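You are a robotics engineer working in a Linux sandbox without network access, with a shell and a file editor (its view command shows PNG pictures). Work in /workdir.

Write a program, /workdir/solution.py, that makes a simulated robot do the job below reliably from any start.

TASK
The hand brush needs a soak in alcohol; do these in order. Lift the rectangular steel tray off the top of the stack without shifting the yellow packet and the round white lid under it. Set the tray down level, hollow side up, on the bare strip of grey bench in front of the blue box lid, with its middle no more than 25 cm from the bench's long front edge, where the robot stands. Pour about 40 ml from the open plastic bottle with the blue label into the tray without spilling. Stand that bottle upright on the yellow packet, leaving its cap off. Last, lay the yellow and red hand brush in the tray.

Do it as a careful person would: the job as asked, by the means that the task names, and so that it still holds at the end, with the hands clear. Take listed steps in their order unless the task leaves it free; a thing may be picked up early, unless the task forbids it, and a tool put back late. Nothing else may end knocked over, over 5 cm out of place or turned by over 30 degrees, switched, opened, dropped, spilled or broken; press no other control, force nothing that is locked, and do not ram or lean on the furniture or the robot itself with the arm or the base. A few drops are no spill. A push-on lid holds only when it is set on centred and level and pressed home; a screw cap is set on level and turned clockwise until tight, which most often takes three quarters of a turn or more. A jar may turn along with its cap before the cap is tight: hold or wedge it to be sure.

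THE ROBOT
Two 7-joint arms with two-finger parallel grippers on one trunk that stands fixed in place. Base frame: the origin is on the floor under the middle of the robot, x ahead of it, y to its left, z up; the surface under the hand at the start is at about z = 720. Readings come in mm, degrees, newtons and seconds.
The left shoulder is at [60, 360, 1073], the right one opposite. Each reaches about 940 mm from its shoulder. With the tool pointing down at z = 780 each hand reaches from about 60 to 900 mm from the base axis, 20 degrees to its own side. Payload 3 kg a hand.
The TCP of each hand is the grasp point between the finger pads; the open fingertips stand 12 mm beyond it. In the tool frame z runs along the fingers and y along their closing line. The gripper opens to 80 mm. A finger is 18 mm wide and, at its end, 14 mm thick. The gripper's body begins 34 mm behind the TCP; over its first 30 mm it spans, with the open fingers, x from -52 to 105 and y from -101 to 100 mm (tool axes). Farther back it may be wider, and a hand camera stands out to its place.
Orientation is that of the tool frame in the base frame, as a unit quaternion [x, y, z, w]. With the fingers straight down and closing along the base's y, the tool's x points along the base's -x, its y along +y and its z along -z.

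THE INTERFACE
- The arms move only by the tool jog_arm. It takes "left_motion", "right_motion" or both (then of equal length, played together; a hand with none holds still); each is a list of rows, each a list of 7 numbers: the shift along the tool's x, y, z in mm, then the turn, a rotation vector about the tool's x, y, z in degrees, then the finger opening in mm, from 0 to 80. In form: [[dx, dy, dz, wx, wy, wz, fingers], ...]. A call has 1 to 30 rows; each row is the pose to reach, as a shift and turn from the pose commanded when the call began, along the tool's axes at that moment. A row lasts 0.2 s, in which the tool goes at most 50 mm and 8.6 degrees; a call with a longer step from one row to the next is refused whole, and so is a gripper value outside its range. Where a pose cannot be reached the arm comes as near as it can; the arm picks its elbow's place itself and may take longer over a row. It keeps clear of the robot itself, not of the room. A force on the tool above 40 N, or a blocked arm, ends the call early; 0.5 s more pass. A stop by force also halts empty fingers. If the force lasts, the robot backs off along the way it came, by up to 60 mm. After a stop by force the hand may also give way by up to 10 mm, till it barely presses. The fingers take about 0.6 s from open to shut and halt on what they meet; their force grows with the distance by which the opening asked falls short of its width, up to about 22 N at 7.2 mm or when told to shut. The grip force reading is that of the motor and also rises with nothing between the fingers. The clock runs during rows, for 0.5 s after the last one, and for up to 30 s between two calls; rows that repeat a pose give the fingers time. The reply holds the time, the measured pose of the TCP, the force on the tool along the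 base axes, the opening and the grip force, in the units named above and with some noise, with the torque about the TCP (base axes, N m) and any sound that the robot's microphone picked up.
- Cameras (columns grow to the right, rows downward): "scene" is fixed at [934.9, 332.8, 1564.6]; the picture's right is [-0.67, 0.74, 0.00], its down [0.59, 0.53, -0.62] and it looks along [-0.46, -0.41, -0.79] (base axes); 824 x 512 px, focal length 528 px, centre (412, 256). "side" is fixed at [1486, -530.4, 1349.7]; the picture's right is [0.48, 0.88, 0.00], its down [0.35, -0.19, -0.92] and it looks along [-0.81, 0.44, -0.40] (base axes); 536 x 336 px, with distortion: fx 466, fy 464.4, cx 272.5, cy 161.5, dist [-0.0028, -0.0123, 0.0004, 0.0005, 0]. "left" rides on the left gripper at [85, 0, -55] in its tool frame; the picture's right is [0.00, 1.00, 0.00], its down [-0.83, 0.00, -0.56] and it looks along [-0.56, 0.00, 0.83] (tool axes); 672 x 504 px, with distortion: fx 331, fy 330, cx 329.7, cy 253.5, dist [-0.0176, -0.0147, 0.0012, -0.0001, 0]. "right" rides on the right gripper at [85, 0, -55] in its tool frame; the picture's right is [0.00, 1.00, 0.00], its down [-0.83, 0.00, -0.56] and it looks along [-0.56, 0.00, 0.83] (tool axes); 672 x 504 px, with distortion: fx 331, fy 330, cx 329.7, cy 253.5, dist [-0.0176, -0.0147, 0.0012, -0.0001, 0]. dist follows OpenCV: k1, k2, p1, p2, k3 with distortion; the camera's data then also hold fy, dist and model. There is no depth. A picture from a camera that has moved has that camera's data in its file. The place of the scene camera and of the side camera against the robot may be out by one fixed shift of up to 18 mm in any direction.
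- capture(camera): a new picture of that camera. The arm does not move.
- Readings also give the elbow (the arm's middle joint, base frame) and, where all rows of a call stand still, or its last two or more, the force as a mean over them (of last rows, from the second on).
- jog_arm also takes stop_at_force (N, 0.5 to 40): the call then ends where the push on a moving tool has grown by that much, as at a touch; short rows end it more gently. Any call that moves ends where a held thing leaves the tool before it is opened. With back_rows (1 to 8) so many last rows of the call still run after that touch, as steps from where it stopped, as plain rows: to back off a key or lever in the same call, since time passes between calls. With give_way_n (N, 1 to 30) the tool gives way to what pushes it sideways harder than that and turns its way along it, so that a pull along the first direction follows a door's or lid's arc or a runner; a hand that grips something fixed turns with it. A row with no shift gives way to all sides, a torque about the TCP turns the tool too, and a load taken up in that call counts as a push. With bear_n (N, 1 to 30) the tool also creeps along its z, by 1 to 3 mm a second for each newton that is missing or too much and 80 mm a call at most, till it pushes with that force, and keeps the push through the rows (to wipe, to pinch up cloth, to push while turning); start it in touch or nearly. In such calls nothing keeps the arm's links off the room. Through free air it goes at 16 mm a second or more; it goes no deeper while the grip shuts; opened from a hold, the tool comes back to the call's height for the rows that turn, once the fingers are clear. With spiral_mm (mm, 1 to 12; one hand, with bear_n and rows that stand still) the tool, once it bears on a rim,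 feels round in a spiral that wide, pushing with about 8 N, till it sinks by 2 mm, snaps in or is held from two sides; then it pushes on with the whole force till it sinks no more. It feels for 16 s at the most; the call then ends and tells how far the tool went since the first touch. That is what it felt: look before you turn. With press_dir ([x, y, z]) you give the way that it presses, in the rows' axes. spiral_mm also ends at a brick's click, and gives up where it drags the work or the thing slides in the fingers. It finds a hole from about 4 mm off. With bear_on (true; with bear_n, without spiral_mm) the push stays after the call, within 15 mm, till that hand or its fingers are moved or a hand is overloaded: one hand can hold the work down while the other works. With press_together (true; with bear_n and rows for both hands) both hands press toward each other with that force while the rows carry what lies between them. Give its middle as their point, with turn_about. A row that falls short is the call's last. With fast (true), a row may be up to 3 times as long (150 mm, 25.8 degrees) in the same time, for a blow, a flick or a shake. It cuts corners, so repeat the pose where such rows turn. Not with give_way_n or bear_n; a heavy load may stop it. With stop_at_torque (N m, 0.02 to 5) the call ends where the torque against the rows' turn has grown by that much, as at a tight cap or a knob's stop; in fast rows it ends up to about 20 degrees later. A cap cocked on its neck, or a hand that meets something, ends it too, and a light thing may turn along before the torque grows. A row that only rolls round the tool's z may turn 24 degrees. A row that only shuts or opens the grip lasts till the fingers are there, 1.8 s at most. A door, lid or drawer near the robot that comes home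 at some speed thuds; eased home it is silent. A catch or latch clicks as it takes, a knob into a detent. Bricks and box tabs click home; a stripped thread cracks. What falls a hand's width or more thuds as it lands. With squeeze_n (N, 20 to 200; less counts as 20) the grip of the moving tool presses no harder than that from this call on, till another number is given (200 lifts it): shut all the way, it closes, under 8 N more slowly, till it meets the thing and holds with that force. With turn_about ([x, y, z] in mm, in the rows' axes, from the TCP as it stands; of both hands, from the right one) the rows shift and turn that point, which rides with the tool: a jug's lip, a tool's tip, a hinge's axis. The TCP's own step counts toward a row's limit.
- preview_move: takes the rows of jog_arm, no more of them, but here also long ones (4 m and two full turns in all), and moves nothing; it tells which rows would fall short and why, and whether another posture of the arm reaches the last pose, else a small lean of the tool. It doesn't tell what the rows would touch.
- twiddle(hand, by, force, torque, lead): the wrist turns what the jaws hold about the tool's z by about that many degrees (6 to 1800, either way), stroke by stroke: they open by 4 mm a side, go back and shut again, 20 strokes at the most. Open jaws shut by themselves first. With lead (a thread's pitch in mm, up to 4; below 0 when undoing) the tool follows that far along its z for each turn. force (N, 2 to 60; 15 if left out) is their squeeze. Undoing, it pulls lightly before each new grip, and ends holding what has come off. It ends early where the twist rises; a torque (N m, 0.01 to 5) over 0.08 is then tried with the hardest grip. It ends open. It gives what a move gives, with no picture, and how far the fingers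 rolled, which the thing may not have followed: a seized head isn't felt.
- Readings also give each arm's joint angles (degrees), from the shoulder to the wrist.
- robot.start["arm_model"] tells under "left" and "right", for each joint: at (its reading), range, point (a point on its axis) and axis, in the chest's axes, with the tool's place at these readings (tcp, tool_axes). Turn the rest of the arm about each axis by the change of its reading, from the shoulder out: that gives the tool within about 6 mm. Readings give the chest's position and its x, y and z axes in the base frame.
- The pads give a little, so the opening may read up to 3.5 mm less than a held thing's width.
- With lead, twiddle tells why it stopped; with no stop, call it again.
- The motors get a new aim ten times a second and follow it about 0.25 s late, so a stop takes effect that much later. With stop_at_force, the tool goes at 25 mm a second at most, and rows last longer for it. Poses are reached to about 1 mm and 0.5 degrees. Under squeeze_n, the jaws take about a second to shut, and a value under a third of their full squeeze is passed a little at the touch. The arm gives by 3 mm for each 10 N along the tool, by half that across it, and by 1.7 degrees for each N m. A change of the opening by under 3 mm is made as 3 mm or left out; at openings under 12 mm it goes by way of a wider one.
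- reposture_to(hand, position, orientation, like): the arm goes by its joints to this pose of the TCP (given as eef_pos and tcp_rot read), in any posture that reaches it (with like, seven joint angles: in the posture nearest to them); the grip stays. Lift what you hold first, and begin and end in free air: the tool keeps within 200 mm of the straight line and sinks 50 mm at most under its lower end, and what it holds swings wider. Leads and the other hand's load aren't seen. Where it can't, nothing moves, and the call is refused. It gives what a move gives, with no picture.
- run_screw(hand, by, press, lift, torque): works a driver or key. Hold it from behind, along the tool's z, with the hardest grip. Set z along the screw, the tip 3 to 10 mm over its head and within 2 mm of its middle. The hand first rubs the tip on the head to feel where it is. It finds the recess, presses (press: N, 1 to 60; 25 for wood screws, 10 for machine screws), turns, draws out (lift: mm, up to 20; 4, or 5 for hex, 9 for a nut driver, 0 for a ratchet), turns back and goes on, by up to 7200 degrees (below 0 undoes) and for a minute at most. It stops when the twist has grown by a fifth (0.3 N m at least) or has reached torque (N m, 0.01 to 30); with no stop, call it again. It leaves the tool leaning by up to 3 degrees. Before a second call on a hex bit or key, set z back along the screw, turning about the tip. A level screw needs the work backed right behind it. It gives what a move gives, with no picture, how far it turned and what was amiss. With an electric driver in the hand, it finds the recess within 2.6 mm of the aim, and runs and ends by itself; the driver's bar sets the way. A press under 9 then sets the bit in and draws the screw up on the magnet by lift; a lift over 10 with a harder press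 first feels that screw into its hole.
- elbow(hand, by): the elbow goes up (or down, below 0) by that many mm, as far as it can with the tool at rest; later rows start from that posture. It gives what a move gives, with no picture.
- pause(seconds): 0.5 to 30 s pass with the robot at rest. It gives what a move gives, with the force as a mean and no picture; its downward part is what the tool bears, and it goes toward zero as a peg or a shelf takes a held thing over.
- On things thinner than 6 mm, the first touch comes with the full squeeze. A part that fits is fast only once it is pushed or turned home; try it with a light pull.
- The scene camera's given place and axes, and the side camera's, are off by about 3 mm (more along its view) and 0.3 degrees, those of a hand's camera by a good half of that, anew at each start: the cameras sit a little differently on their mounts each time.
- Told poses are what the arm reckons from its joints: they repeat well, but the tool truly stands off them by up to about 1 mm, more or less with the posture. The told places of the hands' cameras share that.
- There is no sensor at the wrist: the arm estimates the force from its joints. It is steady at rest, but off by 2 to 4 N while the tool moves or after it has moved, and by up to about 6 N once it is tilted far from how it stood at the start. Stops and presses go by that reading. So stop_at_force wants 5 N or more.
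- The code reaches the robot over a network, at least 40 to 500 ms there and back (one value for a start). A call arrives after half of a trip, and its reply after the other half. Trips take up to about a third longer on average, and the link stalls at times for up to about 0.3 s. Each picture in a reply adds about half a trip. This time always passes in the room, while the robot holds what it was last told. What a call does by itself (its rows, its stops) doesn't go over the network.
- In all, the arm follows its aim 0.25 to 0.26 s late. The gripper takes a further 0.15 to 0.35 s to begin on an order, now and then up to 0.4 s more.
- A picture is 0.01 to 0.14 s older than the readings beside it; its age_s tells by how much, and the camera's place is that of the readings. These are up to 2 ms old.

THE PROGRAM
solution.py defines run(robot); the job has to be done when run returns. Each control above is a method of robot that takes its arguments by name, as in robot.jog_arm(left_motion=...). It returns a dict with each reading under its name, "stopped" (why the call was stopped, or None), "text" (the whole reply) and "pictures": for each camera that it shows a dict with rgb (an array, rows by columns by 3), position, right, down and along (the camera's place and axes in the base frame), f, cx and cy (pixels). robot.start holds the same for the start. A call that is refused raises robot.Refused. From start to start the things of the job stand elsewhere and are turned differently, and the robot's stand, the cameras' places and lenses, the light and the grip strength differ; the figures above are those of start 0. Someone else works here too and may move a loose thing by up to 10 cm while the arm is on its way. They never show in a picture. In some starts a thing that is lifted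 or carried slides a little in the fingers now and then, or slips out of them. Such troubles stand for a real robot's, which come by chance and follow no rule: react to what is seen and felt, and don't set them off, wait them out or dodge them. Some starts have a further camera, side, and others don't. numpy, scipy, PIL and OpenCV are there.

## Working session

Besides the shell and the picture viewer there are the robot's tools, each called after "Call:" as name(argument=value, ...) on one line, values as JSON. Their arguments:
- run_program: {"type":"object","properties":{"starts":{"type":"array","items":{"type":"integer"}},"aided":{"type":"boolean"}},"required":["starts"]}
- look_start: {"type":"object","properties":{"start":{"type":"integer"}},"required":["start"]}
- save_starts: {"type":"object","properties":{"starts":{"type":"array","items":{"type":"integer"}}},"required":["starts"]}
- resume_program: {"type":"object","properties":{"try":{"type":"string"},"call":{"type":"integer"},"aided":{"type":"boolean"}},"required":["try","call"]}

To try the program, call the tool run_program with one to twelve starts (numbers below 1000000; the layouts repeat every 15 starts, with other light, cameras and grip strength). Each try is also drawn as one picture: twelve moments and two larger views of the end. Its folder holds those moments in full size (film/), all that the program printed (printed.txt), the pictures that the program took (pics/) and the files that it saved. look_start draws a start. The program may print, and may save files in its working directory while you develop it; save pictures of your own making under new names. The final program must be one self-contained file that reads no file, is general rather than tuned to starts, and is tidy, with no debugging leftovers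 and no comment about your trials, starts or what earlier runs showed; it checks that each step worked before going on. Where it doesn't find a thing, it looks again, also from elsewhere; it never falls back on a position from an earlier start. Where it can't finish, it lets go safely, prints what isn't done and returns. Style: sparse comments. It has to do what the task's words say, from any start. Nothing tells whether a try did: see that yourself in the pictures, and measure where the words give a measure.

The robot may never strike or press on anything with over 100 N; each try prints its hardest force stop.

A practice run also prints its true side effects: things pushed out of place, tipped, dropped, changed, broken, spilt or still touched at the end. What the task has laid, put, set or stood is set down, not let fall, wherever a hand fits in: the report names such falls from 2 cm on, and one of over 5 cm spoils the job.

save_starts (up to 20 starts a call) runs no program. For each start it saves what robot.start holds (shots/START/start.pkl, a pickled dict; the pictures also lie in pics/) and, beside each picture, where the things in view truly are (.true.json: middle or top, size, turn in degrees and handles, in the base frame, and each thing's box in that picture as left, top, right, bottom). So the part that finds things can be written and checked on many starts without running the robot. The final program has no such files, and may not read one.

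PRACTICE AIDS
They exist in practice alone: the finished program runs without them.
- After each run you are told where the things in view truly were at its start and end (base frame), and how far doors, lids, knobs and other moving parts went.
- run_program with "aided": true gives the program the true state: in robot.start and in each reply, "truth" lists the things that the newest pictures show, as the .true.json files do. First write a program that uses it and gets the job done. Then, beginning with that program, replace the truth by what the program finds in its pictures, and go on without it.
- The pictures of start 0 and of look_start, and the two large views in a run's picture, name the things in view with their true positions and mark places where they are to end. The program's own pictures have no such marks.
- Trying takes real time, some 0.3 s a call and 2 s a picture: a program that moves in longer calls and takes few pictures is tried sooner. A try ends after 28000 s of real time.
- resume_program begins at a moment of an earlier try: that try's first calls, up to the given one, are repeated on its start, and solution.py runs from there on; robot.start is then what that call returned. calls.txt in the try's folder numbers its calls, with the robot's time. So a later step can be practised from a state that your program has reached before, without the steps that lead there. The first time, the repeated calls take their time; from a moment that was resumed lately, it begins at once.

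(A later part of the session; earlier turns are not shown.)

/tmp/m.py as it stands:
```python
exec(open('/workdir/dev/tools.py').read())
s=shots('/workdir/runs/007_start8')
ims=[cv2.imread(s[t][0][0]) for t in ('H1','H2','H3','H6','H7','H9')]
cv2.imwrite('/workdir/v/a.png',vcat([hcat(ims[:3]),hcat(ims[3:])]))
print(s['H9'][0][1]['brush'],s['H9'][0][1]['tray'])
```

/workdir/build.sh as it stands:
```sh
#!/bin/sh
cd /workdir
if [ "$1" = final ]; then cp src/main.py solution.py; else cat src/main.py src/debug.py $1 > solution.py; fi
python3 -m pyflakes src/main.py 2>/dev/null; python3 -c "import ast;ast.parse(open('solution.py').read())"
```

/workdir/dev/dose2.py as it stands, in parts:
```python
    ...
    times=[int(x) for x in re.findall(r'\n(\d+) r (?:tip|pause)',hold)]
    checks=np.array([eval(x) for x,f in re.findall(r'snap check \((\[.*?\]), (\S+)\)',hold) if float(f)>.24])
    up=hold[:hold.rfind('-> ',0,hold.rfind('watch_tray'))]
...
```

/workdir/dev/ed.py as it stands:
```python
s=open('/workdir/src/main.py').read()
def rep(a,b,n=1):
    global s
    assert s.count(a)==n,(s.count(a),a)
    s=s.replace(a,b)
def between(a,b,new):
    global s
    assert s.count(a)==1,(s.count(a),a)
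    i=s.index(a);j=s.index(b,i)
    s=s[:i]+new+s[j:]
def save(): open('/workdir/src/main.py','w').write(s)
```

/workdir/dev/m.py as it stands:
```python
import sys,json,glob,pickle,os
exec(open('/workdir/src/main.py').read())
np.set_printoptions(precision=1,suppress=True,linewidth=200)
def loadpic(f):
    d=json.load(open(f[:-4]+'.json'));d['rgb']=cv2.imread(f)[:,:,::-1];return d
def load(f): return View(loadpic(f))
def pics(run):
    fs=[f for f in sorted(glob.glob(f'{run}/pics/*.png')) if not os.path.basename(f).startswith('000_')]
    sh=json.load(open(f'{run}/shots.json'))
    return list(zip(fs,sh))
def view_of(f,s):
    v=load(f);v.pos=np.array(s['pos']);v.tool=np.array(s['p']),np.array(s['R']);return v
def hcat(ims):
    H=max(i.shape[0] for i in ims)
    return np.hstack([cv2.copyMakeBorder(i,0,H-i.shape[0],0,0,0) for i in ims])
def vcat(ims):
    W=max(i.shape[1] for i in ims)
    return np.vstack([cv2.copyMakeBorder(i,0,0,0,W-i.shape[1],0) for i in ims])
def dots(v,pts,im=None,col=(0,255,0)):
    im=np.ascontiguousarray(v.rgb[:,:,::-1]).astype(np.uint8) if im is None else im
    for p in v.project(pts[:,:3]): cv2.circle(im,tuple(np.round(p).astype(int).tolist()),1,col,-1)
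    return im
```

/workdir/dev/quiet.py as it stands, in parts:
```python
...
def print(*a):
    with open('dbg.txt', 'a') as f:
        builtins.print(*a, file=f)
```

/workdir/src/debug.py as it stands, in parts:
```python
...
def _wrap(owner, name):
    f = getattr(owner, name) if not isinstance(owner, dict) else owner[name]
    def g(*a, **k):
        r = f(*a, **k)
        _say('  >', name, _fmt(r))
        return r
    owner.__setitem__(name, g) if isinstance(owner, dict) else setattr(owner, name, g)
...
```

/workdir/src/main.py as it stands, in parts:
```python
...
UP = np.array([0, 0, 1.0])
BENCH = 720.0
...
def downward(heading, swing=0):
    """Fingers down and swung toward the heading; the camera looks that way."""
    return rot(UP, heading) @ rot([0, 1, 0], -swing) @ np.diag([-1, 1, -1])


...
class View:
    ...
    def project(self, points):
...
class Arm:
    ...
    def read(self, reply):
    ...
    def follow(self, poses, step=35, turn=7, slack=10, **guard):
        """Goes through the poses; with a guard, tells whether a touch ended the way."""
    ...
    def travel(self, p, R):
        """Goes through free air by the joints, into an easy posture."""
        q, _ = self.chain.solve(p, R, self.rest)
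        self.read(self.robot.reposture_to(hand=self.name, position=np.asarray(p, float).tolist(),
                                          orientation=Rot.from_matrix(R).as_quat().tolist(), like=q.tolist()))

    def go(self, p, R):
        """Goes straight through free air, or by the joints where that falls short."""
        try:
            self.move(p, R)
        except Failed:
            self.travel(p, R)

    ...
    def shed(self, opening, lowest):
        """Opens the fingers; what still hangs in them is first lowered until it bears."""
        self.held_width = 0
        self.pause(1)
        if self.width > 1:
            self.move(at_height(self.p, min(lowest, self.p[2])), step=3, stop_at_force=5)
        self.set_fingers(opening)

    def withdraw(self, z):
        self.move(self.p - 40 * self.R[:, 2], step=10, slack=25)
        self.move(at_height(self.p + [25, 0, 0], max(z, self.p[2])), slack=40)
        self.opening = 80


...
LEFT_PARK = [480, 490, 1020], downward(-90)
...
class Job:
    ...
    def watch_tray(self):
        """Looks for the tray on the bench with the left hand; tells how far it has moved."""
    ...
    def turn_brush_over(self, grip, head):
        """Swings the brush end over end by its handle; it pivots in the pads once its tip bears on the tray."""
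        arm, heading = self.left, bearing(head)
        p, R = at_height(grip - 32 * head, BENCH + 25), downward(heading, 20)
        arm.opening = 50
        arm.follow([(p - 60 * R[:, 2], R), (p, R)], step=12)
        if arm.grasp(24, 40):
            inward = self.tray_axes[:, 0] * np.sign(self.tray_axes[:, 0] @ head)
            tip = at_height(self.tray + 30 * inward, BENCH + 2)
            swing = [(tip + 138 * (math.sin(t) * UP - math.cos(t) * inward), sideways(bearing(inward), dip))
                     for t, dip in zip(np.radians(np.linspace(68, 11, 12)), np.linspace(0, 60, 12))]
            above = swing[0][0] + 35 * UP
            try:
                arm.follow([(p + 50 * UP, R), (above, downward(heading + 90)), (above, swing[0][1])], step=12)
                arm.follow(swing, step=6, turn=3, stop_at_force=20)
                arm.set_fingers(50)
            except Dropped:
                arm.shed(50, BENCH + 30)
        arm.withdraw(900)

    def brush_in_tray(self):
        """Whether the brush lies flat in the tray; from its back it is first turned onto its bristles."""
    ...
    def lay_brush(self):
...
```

Call:
resume_program(try="053_start69", call=131)

```text
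start 69: the program ran to its end; ended at 227 s after 29 calls; force stops 0; side effects: none; picture: runs/054_start69/film.png
truly, at the start (base frame, mm): steel dish for used swabs middle [430.0, 50.0, 771.0], turned -90.0 degrees; bench front top [428.0, 220.0, 720.0], turned -90.0 degrees; alcohol refill bottle middle [387.0, -306.0, 795.0], turned 5.0 degrees; yellow taped packet middle [430.0, 50.0, 747.0], turned -90.0 degrees; yellow hand brush middle [870.0, 112.0, 732.0], turned -73.0 degrees; blue screw cap middle [550.0, -200.0, 728.0], turned -90.0 degrees; black right sandal middle [766.0, 309.0, 760.0], turned 136.0 degrees; pale blue toothbrush middle [765.0, 141.0, 727.0], turned 95.0 degrees; white pail lid middle [430.0, 50.0, 726.0], turned -90.0 degrees
truly, at the end (base frame, mm): steel dish for used swabs middle [457.0, 264.0, 729.0], turned -90.0 degrees; bench front top [428.0, 220.0, 720.0], turned -90.0 degrees; alcohol refill bottle middle [429.0, 48.0, 837.0], turned 12.0 degrees; yellow taped packet middle [430.0, 50.0, 747.0], turned -90.0 degrees; yellow hand brush middle [456.0, 311.0, 738.0], turned -90.0 degrees; blue screw cap middle [550.0, -200.0, 728.0], turned -90.0 degrees; cream brush cup middle [660.0, -520.0, 768.0], turned -90.0 degrees; black right sandal middle [766.0, 309.0, 760.0], turned 136.0 degrees
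truly, parts that move: steel pump dish slides from 0 (shut) to 6 (open) mm: -0 at the start, -0 to -0 on the way, -0 at the end
False
```

```bash
cd /workdir; grep -v "pic \|fits\|snap" runs/054_start69/dbg.txt | cut -c1-170; cat > dev/turn.py <<'E'
exec(open('/workdir/dev/m.py').read())
r=sys.argv[1]
sc=[f for f in sorted(glob.glob(f'{r}/pics/*_scene.png'))][-4:]
lf=[f for f in sorted(glob.glob(f'{r}/pics/*_left.png'))][-5:]
ims=[]
for f in sc:
    v=load(f); u=v.project(np.array([[float(sys.argv[2]),float(sys.argv[3]),790.]]))[0].astype(int)
    im=cv2.imread(f)[max(0,u[1]-70):u[1]+70,u[0]-84:u[0]+84]; ims.append(cv2.resize(im,None,fx=2,fy=2,interpolation=cv2.INTER_CUBIC))
cv2.imwrite('v/a.png',vcat([hcat(ims),hcat([cv2.resize(cv2.imread(f),(270,202)) for f in lf])]))
E
python3 dev/turn.py runs/054_start69 457 300
```

```text
178 l __init__ [480, 490, 1020] q=[-15, -15, -2, 143, -1, 52, -107] w=80.0 
178 r __init__ [420, -380, 1000] q=[-25, 4, -5, 138, 49, 100, 28] w=79.8 
179 l go [455, 405, 944] q=[-10, -14, 4, 155, 1, 39, -97] w=80.0 
  > find_tray ([456.92, 262.83, 736.06], R[-89.7, -0.1, 0.1])
  > watch_tray 18.65
181 l f [457, 293, 930] q=[-2, -11, 12, 154, 4, 36, -83] w=80.0 
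  > find_tray ([456.93, 263.66, 736.19], R[-89.8, -0.1, 0.2])
  > find_brush ([462.63, 320.03, 747.19], [-0.09, -1.0, -0.0])
186 l f [465, 352, 745] q=[-11, 25, 11, 145, 51, 20, -146] w=50.0 
188 l f [465, 351, 745] q=[-11, 25, 11, 145, 51, 20, -146] w=26.6 
194 l f [457, 286, 885] q=[-4, 15, -4, 136, 49, 77, 1] w=26.6 
196 l f [457, 286, 884] q=[-14, 27, -5, 138, 72, 97, 14] w=26.6 
200 l f [456, 318, 832] q=[-11, 27, -8, 138, 69, 83, 14] w=26.7 
force [2.0, -0.3, 2.2]
205 l f [457, 352, 795] q=[-5, 23, -10, 141, 67, 61, 17] w=26.5 
force [2.4, 0.6, 1.8]
209 l f [456, 369, 748] q=[3, 25, -10, 143, 69, 37, 20] w=26.5 
force [1.9, 0.5, 1.8]
212 l f [456, 369, 748] q=[4, 25, -10, 143, 69, 37, 20] w=49.5 
213 l f [456, 388, 782] q=[3, 19, -13, 146, 61, 39, 25] w=49.5 
215 l f [481, 389, 901] q=[5, 1, -17, 146, 41, 48, 46] w=49.5 
219 l f [470, 342, 914] q=[-77, -51, 80, 156, 88, 62, 119] w=79.5 
224 l travel [457, 294, 930] q=[14, -11, -5, 155, -2, 36, -79] w=79.5 
  > find_tray ([457.08, 263.56, 736.08], R[-89.7, -0.3, 0.8])
  > find_brush ([456.58, 341.15, 747.08], [-0.01, -1.0, -0.0])
  > brush_in_tray False
227 l f [480, 491, 1020] q=[3, -16, -20, 143, -6, 52, -102] w=79.5 
```

View /workdir/v/a.png

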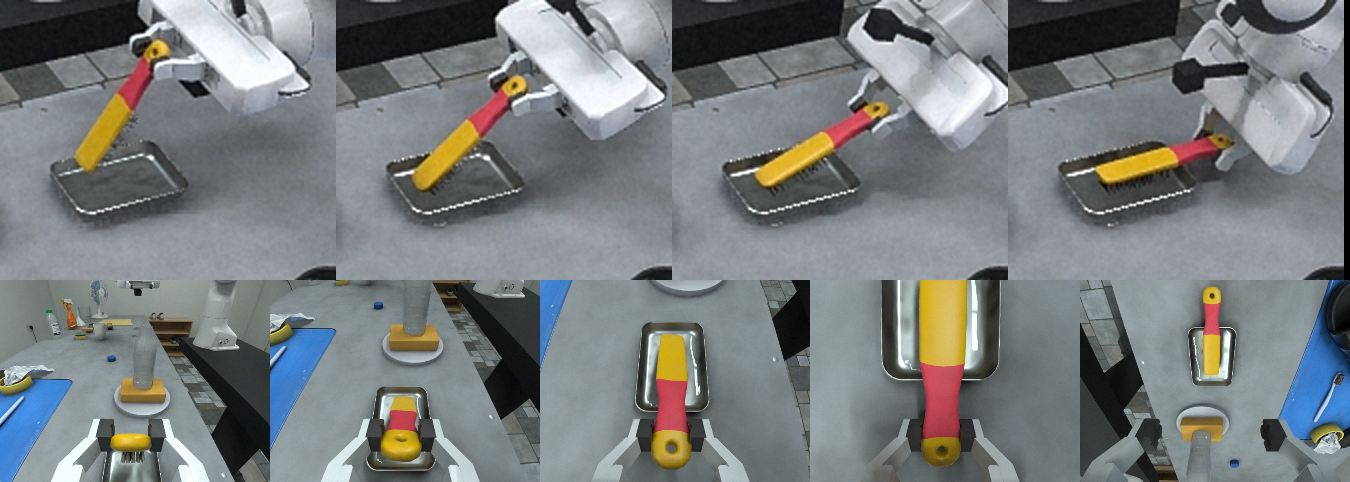

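```bash
cd /workdir; python3 - <<'E'
exec(open('/workdir/dev/ed.py').read())
rep('''                arm.follow(swing, step=6, turn=3, stop_at_force=20)
''','''                arm.follow(swing + [(swing[-1][0] + 20 * inward, swing[-1][1])], step=6, turn=3, stop_at_force=20)
''')
rep('''                arm.shed(50, BENCH + 30)
        arm.withdraw(900)
''','''                arm.shed(50, BENCH + 30)
        arm.withdraw(900)
        arm.go(arm.p + 30 * UP, downward(0))
''')
save()
E
cat > src/inject_turn.py <<'E'

def run(robot):
    job = Job(robot)
    job.left.opening = 80
    job.tray = np.array([440, 255, 737.0]); job.stack = np.array([415, 30, 762.0])
    job.watch_tray()
    print(job.brush_in_tray())
    job.left.go(*LEFT_PARK)
E
./build.sh src/inject_turn.py; tail -n 1 runs/024_start30/calls.txt runs/021_start30/calls.txt; head -3 runs/024_start30/calls.txt
```

```text
==> runs/024_start30/calls.txt <==
163 218.7 s jog_arm

==> runs/021_start30/calls.txt <==
164 219.6 s jog_arm
1 3.1 s reposture_to
2 5.2 s reposture_to
3 5.3 s capture
```

Call:
resume_program(try="053_start69", call=131)

```text
start 69: the program ran to its end; ended at 220 s after 17 calls; force stops 0; side effects: none; picture: runs/055_start69/film.png
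truly, at the start (base frame, mm): steel dish for used swabs middle [430.0, 50.0, 771.0], turned -90.0 degrees; bench front top [428.0, 220.0, 720.0], turned -90.0 degrees; alcohol refill bottle middle [387.0, -306.0, 795.0], turned 5.0 degrees; yellow taped packet middle [430.0, 50.0, 747.0], turned -90.0 degrees; yellow hand brush middle [870.0, 112.0, 732.0], turned -73.0 degrees; blue screw cap middle [550.0, -200.0, 728.0], turned -90.0 degrees; black right sandal middle [766.0, 309.0, 760.0], turned 136.0 degrees; pale blue toothbrush middle [765.0, 141.0, 727.0], turned 95.0 degrees; white pail lid middle [430.0, 50.0, 726.0], turned -90.0 degrees
truly, at the end (base frame, mm): steel dish for used swabs middle [457.0, 264.0, 729.0], turned -90.0 degrees; bench front top [428.0, 220.0, 720.0], turned -90.0 degrees; alcohol refill bottle middle [429.0, 48.0, 837.0], turned 12.0 degrees; yellow taped packet middle [430.0, 50.0, 747.0], turned -90.0 degrees; yellow hand brush middle [458.0, 290.0, 738.0], turned -91.0 degrees; blue screw cap middle [550.0, -200.0, 728.0], turned -90.0 degrees; cream brush cup middle [660.0, -520.0, 768.0], turned -90.0 degrees; black right sandal middle [766.0, 309.0, 760.0], turned 136.0 degrees
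True
```

Call:
resume_program(try="024_start30", call=163)

```text
start 30: the program ran to its end; ended at 262 s after 17 calls; force stops 0; side effects: none; picture: runs/056_start30/film.png
truly, at the start (base frame, mm): steel dish for used swabs middle [380.0, 0.0, 771.0], turned -90.0 degrees; bench front top [378.0, 170.0, 720.0], turned -90.0 degrees; alcohol refill bottle middle [275.0, -195.0, 795.0], turned 88.0 degrees; yellow taped packet middle [380.0, 0.0, 747.0], turned -90.0 degrees; yellow hand brush middle [820.0, 62.0, 732.0], turned -73.0 degrees; blue screw cap middle [500.0, -250.0, 728.0], turned -90.0 degrees; black right sandal middle [716.0, 259.0, 760.0], turned 136.0 degrees; white pail lid middle [380.0, 0.0, 726.0], turned -90.0 degrees; pale blue toothbrush middle [715.0, 91.0, 727.0], turned 95.0 degrees; white wipe middle [775.0, -91.0, 750.0], its own corners [[769.0, -13.0, 747.0], [708.0, -155.0, 721.0], [822.0, -179.0, 720.0], [794.0, -19.0, 744.0]], 58% lying open; steel pump dish middle [930.0, 242.0, 815.0], slid to -0.0 (shut 0.0, open 6.0); cotton swab middle [868.0, 389.0, 747.0], turned -74.0 degrees; yellow tape roll middle [780.0, -48.0, 735.0], turned -50.0 degrees; cotton swab middle [865.0, 395.0, 743.0], turned -99.0 degrees; cotton swab middle [867.0, 384.0, 741.0], turned -66.0 degrees; cotton swab middle [870.0, 394.0, 743.0], turned -99.0 degrees
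truly, at the end (base frame, mm): steel dish for used swabs middle [404.0, 214.0, 729.0], turned -90.0 degrees; bench front top [378.0, 170.0, 720.0], turned -90.0 degrees; alcohol refill bottle middle [379.0, -3.0, 837.0], turned 89.0 degrees; yellow taped packet middle [380.0, -1.0, 747.0], turned -90.0 degrees; yellow hand brush middle [405.0, 244.0, 738.0], turned -90.0 degrees; blue screw cap middle [500.0, -250.0, 728.0], turned -90.0 degrees; cream brush cup middle [610.0, -570.0, 768.0], turned -90.0 degrees; black right sandal middle [716.0, 259.0, 760.0], turned 136.0 degrees
truly, parts that move: steel pump dish slides from 0 (shut) to 6 (open) mm: -0 at the start, -0 to -0 on the way, -0 at the end
True
```

Call:
resume_program(try="021_start30", call=164)

```text
start 30: the program ran to its end; ended at 262 s after 17 calls; force stops 0; side effects: none; picture: runs/057_start30/film.png
truly, at the start (base frame, mm): steel dish for used swabs middle [380.0, 0.0, 771.0], turned -90.0 degrees; bench front top [378.0, 170.0, 720.0], turned -90.0 degrees; alcohol refill bottle middle [275.0, -195.0, 795.0], turned 88.0 degrees; yellow taped packet middle [380.0, 0.0, 747.0], turned -90.0 degrees; yellow hand brush middle [820.0, 62.0, 732.0], turned -73.0 degrees; blue screw cap middle [500.0, -250.0, 728.0], turned -90.0 degrees; black right sandal middle [716.0, 259.0, 760.0], turned 136.0 degrees; white pail lid middle [380.0, 0.0, 726.0], turned -90.0 degrees; pale blue toothbrush middle [715.0, 91.0, 727.0], turned 95.0 degrees; white wipe middle [775.0, -91.0, 750.0], its own corners [[769.0, -13.0, 747.0], [708.0, -155.0, 721.0], [822.0, -179.0, 720.0], [794.0, -19.0, 744.0]], 58% lying open; steel pump dish middle [930.0, 242.0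, 815.0], slid to -0.0 (shut 0.0, open 6.0); cotton swab middle [868.0, 389.0, 747.0], turned -74.0 degrees; yellow tape roll middle [780.0, -48.0, 735.0], turned -50.0 degrees; cotton swab middle [865.0, 395.0, 743.0], turned -99.0 degrees; cotton swab middle [867.0, 384.0, 741.0], turned -66.0 degrees; cotton swab middle [870.0, 394.0, 743.0], turned -99.0 degrees
truly, at the end (base frame, mm): steel dish for used swabs middle [403.0, 213.0, 729.0], turned -90.0 degrees; bench front top [378.0, 170.0, 720.0], turned -90.0 degrees; alcohol refill bottle middle [381.0, -1.0, 837.0], turned 90.0 degrees; yellow taped packet middle [380.0, -1.0, 747.0], turned -90.0 degrees; yellow hand brush middle [404.0, 246.0, 738.0], turned -90.0 degrees; blue screw cap middle [500.0, -250.0, 728.0], turned -90.0 degrees; cream brush cup middle [610.0, -570.0, 768.0], turned -90.0 degrees; black right sandal middle [716.0, 259.0, 760.0], turned 136.0 degrees
truly, parts that move: steel pump dish slides from 0 (shut) to 6 (open) mm: -0 at the start, -0 to -0 on the way, -0 at the end
True
```

```bash
cd /workdir; grep -v "pic \|fits\|snap" runs/056_start30/dbg.txt | cut -c1-130; sed -i 's/swing\[-1\]\[0\] + 20 \* inward/swing[-1][0] + 23 * inward/' src/main.py
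cat > src/inject_brush.py <<'E'

def run(robot):
    job = Job(robot)
    job.left.opening = 80
    job.tray = np.array([428, 240, 737.0]); job.stack = np.array([405, 25, 762.0])
    job.left.travel([600, 250, 1000], downward(-50))
    job.lay_brush()
    print('done')
for _n in ('bristle_side', 'brush_grasp'): _wrap(Job, _n)
E
./build.sh src/inject_brush.py
```

```text
219 l __init__ [480, 491, 1021] q=[11, -16, -28, 143, -10, 53, -100] w=80.0 
219 r __init__ [421, -379, 1000] q=[-27, 4, -3, 138, 49, 100, 28] w=79.7 
220 l go [455, 404, 944] q=[14, -15, -22, 155, -9, 39, -90] w=80.0 
  > find_tray ([404.62, 217.34, 737.55], R[-89.9, 0.0, -0.4])
  > watch_tray 51.67
222 l go [405, 247, 931] q=[24, -18, -7, 162, -4, 36, -68] w=80.0 
  > find_tray ([405.35, 217.8, 737.73], R[-89.8, -0.1, 0.4])
  > find_brush ([404.37, 274.53, 748.73], [0.01, -1.0, -0.0])
227 l turn_brush_over [405, 304, 744] q=[35, 23, -22, 152, 88, 28, -161] w=49.9 
229 l set_fingers [405, 304, 745] q=[35, 23, -22, 152, 88, 28, -161] w=26.6 
236 l turn_brush_over [406, 240, 886] q=[26, 9, -29, 146, 58, 75, 0] w=26.6 
238 l turn_brush_over [406, 240, 886] q=[14, 25, -27, 148, 80, 103, 8] w=26.6 
245 l turn_brush_over [405, 309, 788] q=[28, 21, -35, 151, 80, 62, 12] w=26.6 
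248 l turn_brush_over [405, 303, 748] q=[36, 24, -30, 151, 88, 42, 14] w=26.2 
250 l set_fingers [405, 303, 748] q=[36, 24, -30, 151, 89, 42, 14] w=50.6 
251 l withdraw [404, 323, 782] q=[36, 16, -34, 154, 78, 40, 19] w=50.6 
253 l withdraw [429, 323, 900] q=[34, -10, -38, 158, 40, 39, 54] w=50.6 
256 l go [429, 322, 930] q=[34, -18, -30, 160, -16, 37, 17] w=80.0 
259 l go [406, 248, 930] q=[54, -22, -40, 161, -22, 39, -56] w=80.0 
  > find_tray ([405.22, 218.24, 738.41], R[-89.9, -0.0, 0.7])
  > find_brush ([406.95, 279.4, 749.41], [0.0, -1.0, -0.0])
  > brush_in_tray True
262 l go [478, 491, 1020] q=[42, -28, -58, 142, -28, 58, -86] w=80.0 
```

Call:
resume_program(try="051_start30158", call=145)

```text
start 30158: the program ran to its end; ended at 348 s after 48 calls; force stops 0; side effects: none; picture: runs/058_start30158/film.png
truly, at the start (base frame, mm): steel dish for used swabs middle [430.0, 50.0, 771.0], turned -90.0 degrees; bench front top [428.0, 220.0, 720.0], turned -90.0 degrees; alcohol refill bottle middle [383.0, -257.0, 795.0], turned 8.0 degrees; yellow taped packet middle [430.0, 50.0, 747.0], turned -90.0 degrees; yellow hand brush middle [870.0, 112.0, 732.0], turned -73.0 degrees; blue screw cap middle [550.0, -200.0, 728.0], turned -90.0 degrees; white wipe middle [825.0, -41.0, 750.0], its own corners [[820.0, 37.0, 747.0], [758.0, -105.0, 721.0], [872.0, -129.0, 720.0], [844.0, 31.0, 744.0]], 58% lying open; white pail lid middle [430.0, 50.0, 726.0], turned -90.0 degrees; black right sandal middle [766.0, 310.0, 760.0], turned 136.0 degrees; pale blue toothbrush middle [765.0, 141.0, 727.0], turned 95.0 degrees; yellow tape roll middle [830.0, 2.0, 735.0], turned -50.0 degrees; cream brush cup middle [660.0, -520.0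, 768.0], turned -90.0 degrees
truly, at the end (base frame, mm): steel dish for used swabs middle [453.0, 263.0, 729.0], turned -90.0 degrees; bench front top [428.0, 220.0, 720.0], turned -90.0 degrees; alcohol refill bottle middle [431.0, 48.0, 837.0], turned 16.0 degrees; yellow taped packet middle [430.0, 50.0, 747.0], turned -90.0 degrees; yellow hand brush middle [454.0, 287.0, 738.0], turned -89.0 degrees; blue screw cap middle [550.0, -200.0, 728.0], turned -90.0 degrees; cream brush cup middle [660.0, -520.0, 768.0], turned -90.0 degrees; black right sandal middle [766.0, 310.0, 760.0], turned 136.0 degrees
truly, parts that move: steel pump dish slides from 0 (shut) to 6 (open) mm: -0 at the start, -0 to -0 on the way, -0 at the end
done
```

```bash
cd /workdir; grep -v "pic \|fits\|snap\|withdraw" runs/058_start30158/dbg.txt | sed 's/q=\[[^]]*\]//' | cut -c1-130 | head -60; cp src/main.py src/main_v10.py
```

```text
237 l __init__ [864, 125, 900]  w=44.2 
237 r __init__ [419, -380, 999]  w=80.1 
240 l travel [600, 250, 1000]  w=44.2 
243 l go [442, 390, 944]  w=80.1 
  > find_tray ([453.17, 262.36, 737.1], R[-90.1, -0.0, -0.5])
  > watch_tray 33.67
247 l travel [560, 180, 1060]  w=80.1 
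  > find_brush ([881.11, 180.1, 742.0], [0.13, -0.99, -0.0])
250 l travel [791, 165, 925]  w=80.1 
  > find_brush ([887.24, 178.59, 742.0], [0.13, -0.99, -0.0])
  > brush_grasp ([888.91, 148.25, 745.96], R[92.7, 13.1, 159.4])
254 l take_brush [846, 171, 856]  w=80.1 
  > find_brush ([891.74, 186.0, 742.0], [0.14, -0.99, -0.0])
  > brush_grasp ([899.03, 149.15, 747.66], R[91.4, 15.6, 156.1])
257 l take_brush [880, 160, 787]  w=42.0 
  > find_brush ([899.48, 177.15, 728.55], [0.16, -0.99, -0.0])
  > brush_grasp ([900.87, 147.69, 747.66], R[92.6, 15.6, 156.1])
260 l take_brush [892, 155, 778]  w=42.0 stopped in row 5 (left hand): the force on the tool changed by as much as was asked; the 
262 l set_fingers [893, 154, 778]  w=0.0 
264 l set_fingers [893, 155, 778]  w=42.6 
  > take_brush None
270 l travel [797, 163, 924]  w=42.3 
  > find_brush ([887.29, 179.09, 742.0], [0.13, -0.99, -0.0])
  > brush_grasp ([889.03, 148.77, 745.96], R[92.9, 13.1, 159.4])
274 l take_brush [846, 172, 857]  w=80.1 
  > find_brush ([892.12, 185.77, 742.0], [0.15, -0.99, -0.0])
  > brush_grasp ([898.99, 149.37, 747.66], R[91.6, 15.6, 156.1])
277 l take_brush [880, 160, 786]  w=42.0 
  > find_brush ([898.96, 178.03, 729.5], [0.17, -0.99, -0.0])
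  > brush_grasp ([900.38, 148.57, 747.66], R[92.7, 15.6, 156.1])
280 l take_brush [901, 148, 748]  w=42.0 
282 l set_fingers [901, 149, 749]  w=24.1 
  > take_brush ([898.96, 178.03, 729.5], [0.17, -0.99, -0.0])
  > bristle_side -1.00
  > brush_release ([457.93, 286.93, 764.19], R[84.0, 16.2, 160.2])
285 l carry_brush [901, 148, 768]  w=24.1 
287 l carry_brush [835, 155, 812]  w=24.1 
292 l carry_brush [458, 288, 778]  w=24.1 
296 l lower [458, 287, 766]  w=24.1 stopped in row 10 (left hand): the force on the tool changed by as much as was asked; the 
298 l set_fingers [458, 287, 766]  w=44.2 
302 l go [453, 293, 930]  w=80.1 
  > find_tray ([452.95, 262.55, 737.52], R[-90.1, -0.2, 0.8])
  > find_brush ([466.68, 315.98, 748.52], [0.06, -1.0, -0.0])
308 l turn_brush_over [466, 348, 746]  w=50.1 
310 l set_fingers [465, 348, 746]  w=26.6 
317 l turn_brush_over [453, 284, 885]  w=26.3 
320 l turn_brush_over [452, 283, 885]  w=26.6 
328 l turn_brush_over [454, 357, 783]  w=26.6 
332 l turn_brush_over [453, 346, 748]  w=26.3 
333 l set_fingers [453, 346, 748]  w=50.4 
341 l go [478, 366, 930]  w=80.1 
344 l go [453, 292, 930]  w=80.1 
  > find_tray ([452.95, 262.62, 737.11], R[-89.9, -0.3, 0.5])
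  > find_brush ([453.54, 317.53, 748.11], [0.02, -1.0, -0.0])
  > brush_in_tray True
348 l go [479, 490, 1021]  w=80.1 
```

View /workdir/runs/058_start30158/film.png

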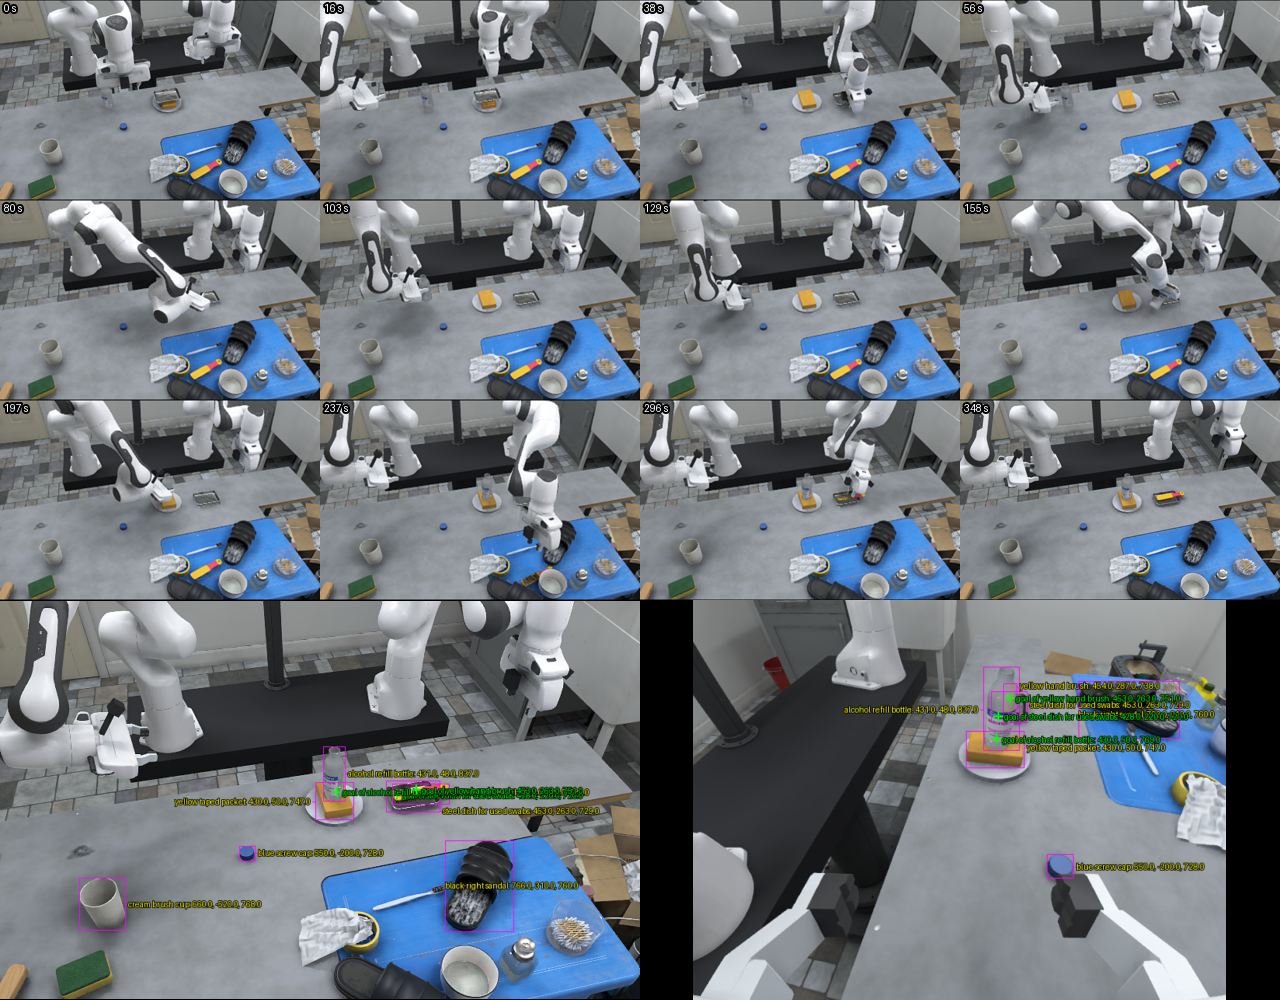

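```bash
cd /workdir; for s in 69 30158 20143 30148; do echo == $s; grep "read_level\|tilt\|drain\|FINAL\|pause\|snap check" runs/053_start$s/dbg.txt | sed 's/q=\[[^]]*\]//' | cut -c1-100 | awk '{printf "%s |", $0} END{print ""}' | sed 's/  */ /g; s/snap check//g; s/> //g'; done
```

```text
== 69
  ([0.21, 0.42, 0.17, 0.03, 0.21], 0.47) |  ([0.21, 0.41, 0.16, 0.06, 0.18], 0.50) |  ([0.21, 0.38, 0.13, 0.03, 0.19], 0.50) |64 r pause [532, 168, 865] w=53.3 |  ([0.19, 0.36, 0.14, 0.05, 0.18], 0.51) |  ([0.2, 0.36, 0.14, 0.1, 0.17], 0.52) | read_level 65.50 | tilt_leaving 86.02 | tilt -0.08 hand 15.12 slide 0.07 -50.02 |  ([-0.81, -0.14, -2.86, 1.85, -0.34], 0.46) | drain False | tilt 48.34 hand 65.31 slide 1.85 -0.00 |  ([-0.85, -0.13, -2.89, 2.72, -0.25], 0.54) |76 r pause [532, 169, 864] w=52.9 |  ([-0.85, -0.12, -2.89, 2.73, -0.23], 0.54) |  ([-0.87, -0.15, -2.86, 2.76, -0.31], 0.53) | read_level 64.00 | tilt -0.70 hand 17.06 slide 2.63 -50.02 |  ([-0.78, -0.15, -2.88, 1.83, -0.42], 0.47) | tilt 49.95 hand 67.71 slide 2.63 -66.02 |  ([-0.8, -0.14, -2.9, 1.92, -0.36], 0.44) | tilt 66.50 hand 84.26 slide 2.63 -78.02 |  ([-0.85, -0.14, -2.92, 2.31, -0.39], 0.39) | tilt 77.73 hand 95.49 slide 2.63 -83.02 |  ([-0.82, -0.15, -2.93, 2.33, -0.39], 0.36) | tilt 83.12 hand 100.89 slide 2.63 -86.02 |  ([-0.88, -0.14, -2.84, 2.23, -0.38], 0.34) |96 r pause [499, 212, 780] w=52.8 |  ([-0.81, -0.15, -2.8, 1.78, -0.43], 0.36) | drain True | tilt 86.01 hand 103.77 slide 2.63 -0.00 |  ([-0.9, -0.12, -2.92, 2.78, -0.29], 0.51) |106 r pause [532, 169, 865] w=52.8 |  ([-0.86, -0.11, -2.95, 2.8, -0.22], 0.52) |  ([-0.9, -0.13, -2.92, 2.79, -0.29], 0.51) | read_level 43.25 |  ([-0.8, -0.12, -2.99, 2.32, -0.37], 0.47) |  ([-0.8, -0.12, -2.98, 2.27, -0.34], 0.46) | read_level 46.00 |FINAL LEVEL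 46.0 |143 l pause [819, 113, 816] w=0.0 |
== 30158
  ([0.09, 0.31, 0.03, -0.07, 0.17], 0.45) |  ([0.02, 0.31, 0.08, 0.01, 0.19], 0.50) |  ([-4.73, -0.21, 11.47, -9.71, -0.4], 0.49) |81 r pause [529, 167, 870] w=53.2 |  ([-4.67, -0.13, 11.37, -9.5, -0.3], 0.50) |  ([-4.75, -0.14, 11.49, -9.56, -0.31], 0.51) | read_level 59.25 | tilt_leaving 87.59 | tilt -0.26 hand 5.21 slide -9.59 -51.59 |  ([-4.75, -0.21, 11.31, -9.6, -0.33], 0.48) | tilt 51.69 hand 57.17 slide -9.59 -67.59 |  ([-4.76, -0.12, 11.25, -9.47, -0.23], 0.44) | tilt 67.66 hand 73.13 slide -9.59 -79.59 |  ([-4.76, -0.18, 11.28, -9.42, -0.3], 0.45) | tilt 79.35 hand 84.82 slide -9.59 -84.59 |  ([-4.65, -0.17, 11.24, -9.47, -0.34], 0.44) | tilt 84.63 hand 90.10 slide -9.59 -87.59 |  ([-4.71, -0.11, 12.06, -10.91, -0.27], 0.41) | drain False | tilt 89.18 hand 93.33 slide -10.91 -0.00 |  ([-4.74, -0.14, 11.45, -9.54, -0.36], 0.52) |112 r pause [530, 167, 871] w=52.9 |  ([-4.77, -0.12, 11.49, -9.6, -0.28], 0.48) |  ([-4.67, -0.17, 11.36, -9.59, -0.38], 0.50) | read_level 44.00 | tilt -0.23 hand 5.25 slide -9.58 -51.59 |  ([-4.72, -0.19, 11.3, -9.57, -0.33], 0.50) | tilt 51.78 hand 57.26 slide -9.58 -67.59 |  ([-4.7, -0.24, 11.23, -9.5, -0.37], 0.45) | tilt 67.24 hand 72.71 slide -9.58 -79.59 |  ([-4.69, -0.22, 11.14, -9.29, -0.34], 0.45) | tilt 79.65 hand 85.13 slide -9.58 -84.59 |  ([-4.68, -0.14, 11.81, -10.7, -0.29], 0.41) | tilt 84.73 hand 90.21 slide -9.58 -87.59 |  ([-4.76, -0.14, 11.95, -10.8, -0.3], 0.40) |138 r pause [492, 215, 779] w=53.2 |  ([-4.65, -0.19, 11.12, -9.3, -0.35], 0.42) | drain True | tilt 87.44 hand 92.92 slide -9.58 -0.00 |  ([-5.52, -0.04, 9.68, -9.27, -0.22], 0.50) |150 r pause [528, 168, 871] w=52.6 |  ([-5.57, -0.07, 9.74, -9.29, -0.25], 0.50) |  ([-5.63, -0.04, 9.86, -9.43, -0.23], 0.51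) | read_level 36.75 |  ([-5.86, 0.23, 11.05, -11.58, 0.03], 0.52) |  ([-5.88, 0.21, 11.12, -11.62, 0.02], 0.53) | read_level 39.00 |FINAL LEVEL 39.0 |
== 20143
  ([0.49, 0.72, -0.36, -0.11, 0.53], 0.49) |60 r pause [347, -387, 865] w=27.4 |  ([0.05, -0.11, -0.27, 0.01, 0.17], 0.50) |  ([-0.04, -0.11, -0.2, 0.0, 0.16], 0.52) |  ([-7.51, -0.19, 2.74, -1.49, 0.18], 0.52) |96 r pause [480, 116, 872] w=52.4 |  ([-7.52, -0.16, 2.73, -1.5, 0.24], 0.55) |  ([-7.5, -0.18, 2.71, -1.43, 0.17], 0.54) | read_level 76.75 | tilt_leaving 83.29 |  ([-7.59, -0.16, 3.04, -1.88, 0.21], 0.47) |  ([-7.51, -0.17, 2.98, -1.87, 0.2], 0.47) | read_level 77.00 |FINAL LEVEL 77.0 |  ([0.21, 0.27, 0.13, 0.1, 0.37], 0.50) |  ([0.18, 0.27, 0.15, 0.13, 0.33], 0.54) |  ([0.19, 0.2, 0.13, 0.14, 0.28], 0.54) |142 r pause [480, 117, 864] w=52.2 |  ([0.2, 0.21, 0.14, 0.15, 0.27], 0.55) |  ([0.17, 0.19, 0.17, 0.14, 0.26], 0.55) | tilt_leaving 83.29 | tilt 0.11 hand 15.24 slide 0.13 -47.29 |  ([0.18, 0.21, 0.15, 0.16, 0.23], 0.48) | tilt 46.45 hand 61.58 slide 0.13 -63.29 |  ([0.18, 0.21, 0.17, -0.09, 0.3], 0.46) | tilt 63.42 hand 78.55 slide 0.13 -75.29 |  ([0.2, 0.21, 0.13, -0.03, 0.34], 0.45) | tilt 75.69 hand 90.82 slide 0.13 -80.29 |  ([0.21, 0.2, 0.17, -0.09, 0.3], 0.42) | tilt 80.00 hand 95.13 slide 0.13 -83.29 |  ([0.19, 0.22, 0.22, -0.13, 0.32], 0.43) |163 r pause [449, 160, 784] w=52.2 |  ([0.2, 0.2, 0.12, -0.03, 0.32], 0.42) | drain True | tilt 83.49 hand 98.62 slide 0.13 -0.00 |  ([0.15, 0.22, 0.09, 0.21, 0.3], 0.55) |173 r pause [480, 118, 864] w=52.2 |  ([0.16, 0.22, 0.09, 0.16, 0.29], 0.58) |  ([0.13, 0.2, 0.1, 0.22, 0.27], 0.56) | read_level 58.75 |  ([0.14, 0.21, 0.1, 0.17, 0.26], 0.54) |  ([0.15, 0.21, 0.09, 0.24, 0.31], 0.54) | read_level 58.25 |FINAL LEVEL 58.25 |
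== 30148
  ([0.1, 0.32, -0.37, 0.33, -0.02], 0.49) |  ([-11.85, 0.44, 2.53, 0.36, 0.23], 0.50) |  ([-11.87, 0.43, 2.5, 0.36, 0.18], 0.51) |  ([-11.84, 0.41, 2.5, 0.37, 0.16], 0.52) | read_level 73.00 |FINAL LEVEL 73.0 |  ([-0.15, -0.46, -0.28, 0.32, -0.07], 0.49) |  ([-0.15, -0.45, -0.29, 0.37, -0.08], 0.51) |  ([-0.21, -0.44, -0.02, 0.41, -0.1], 0.52) |91 r pause [477, 119, 863] w=52.2 |  ([-0.19, -0.44, -0.02, 0.42, -0.09], 0.52) |  ([-0.21, -0.45, -0.0, 0.37, -0.13], 0.53) | read_level 72.75 | tilt_leaving 84.25 | tilt -0.28 hand 15.08 slide 0.38 -48.25 |  ([-0.24, -0.43, 0.08, 0.31, -0.1], 0.47) | tilt 48.11 hand 63.47 slide 0.38 -64.25 |  ([-0.24, -0.45, 0.03, 0.45, -0.11], 0.42) | tilt 64.43 hand 79.79 slide 0.38 -76.25 |  ([-0.23, -0.43, 0.03, 0.28, -0.02], 0.40) | tilt 76.13 hand 91.49 slide 0.38 -81.25 |  ([-0.17, -0.4, 0.08, 0.04, 0.07], 0.39) | tilt 81.41 hand 96.77 slide 0.38 -84.25 |  ([-0.19, -0.41, 0.06, 0.09, 0.03], 0.40) |111 r pause [444, 160, 782] w=52.2 |  ([-0.18, -0.44, 0.08, 0.06, 0.03], 0.41) | drain True | tilt 84.18 hand 99.54 slide 0.38 -0.00 |  ([-0.25, -0.42, 0.02, 0.38, -0.08], 0.53) |121 r pause [477, 119, 863] w=52.2 |  ([-0.26, -0.43, 0.04, 0.37, -0.09], 0.53) |  ([-0.26, -0.42, 0.05, 0.34, -0.09], 0.53) | read_level 54.25 |  ([-5.38, -0.45, 1.54, 0.13, -0.09], 0.47) |  ([-5.43, -0.46, 1.58, 0.21, -0.1], 0.46) | read_level 54.25 |FINAL LEVEL 54.25 |
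```

```bash
cd /workdir; ./build.sh final; cmp solution.py src/main_v10.py && echo final; awk 'length>125' solution.py | wc -l
```

```text
final
0
```

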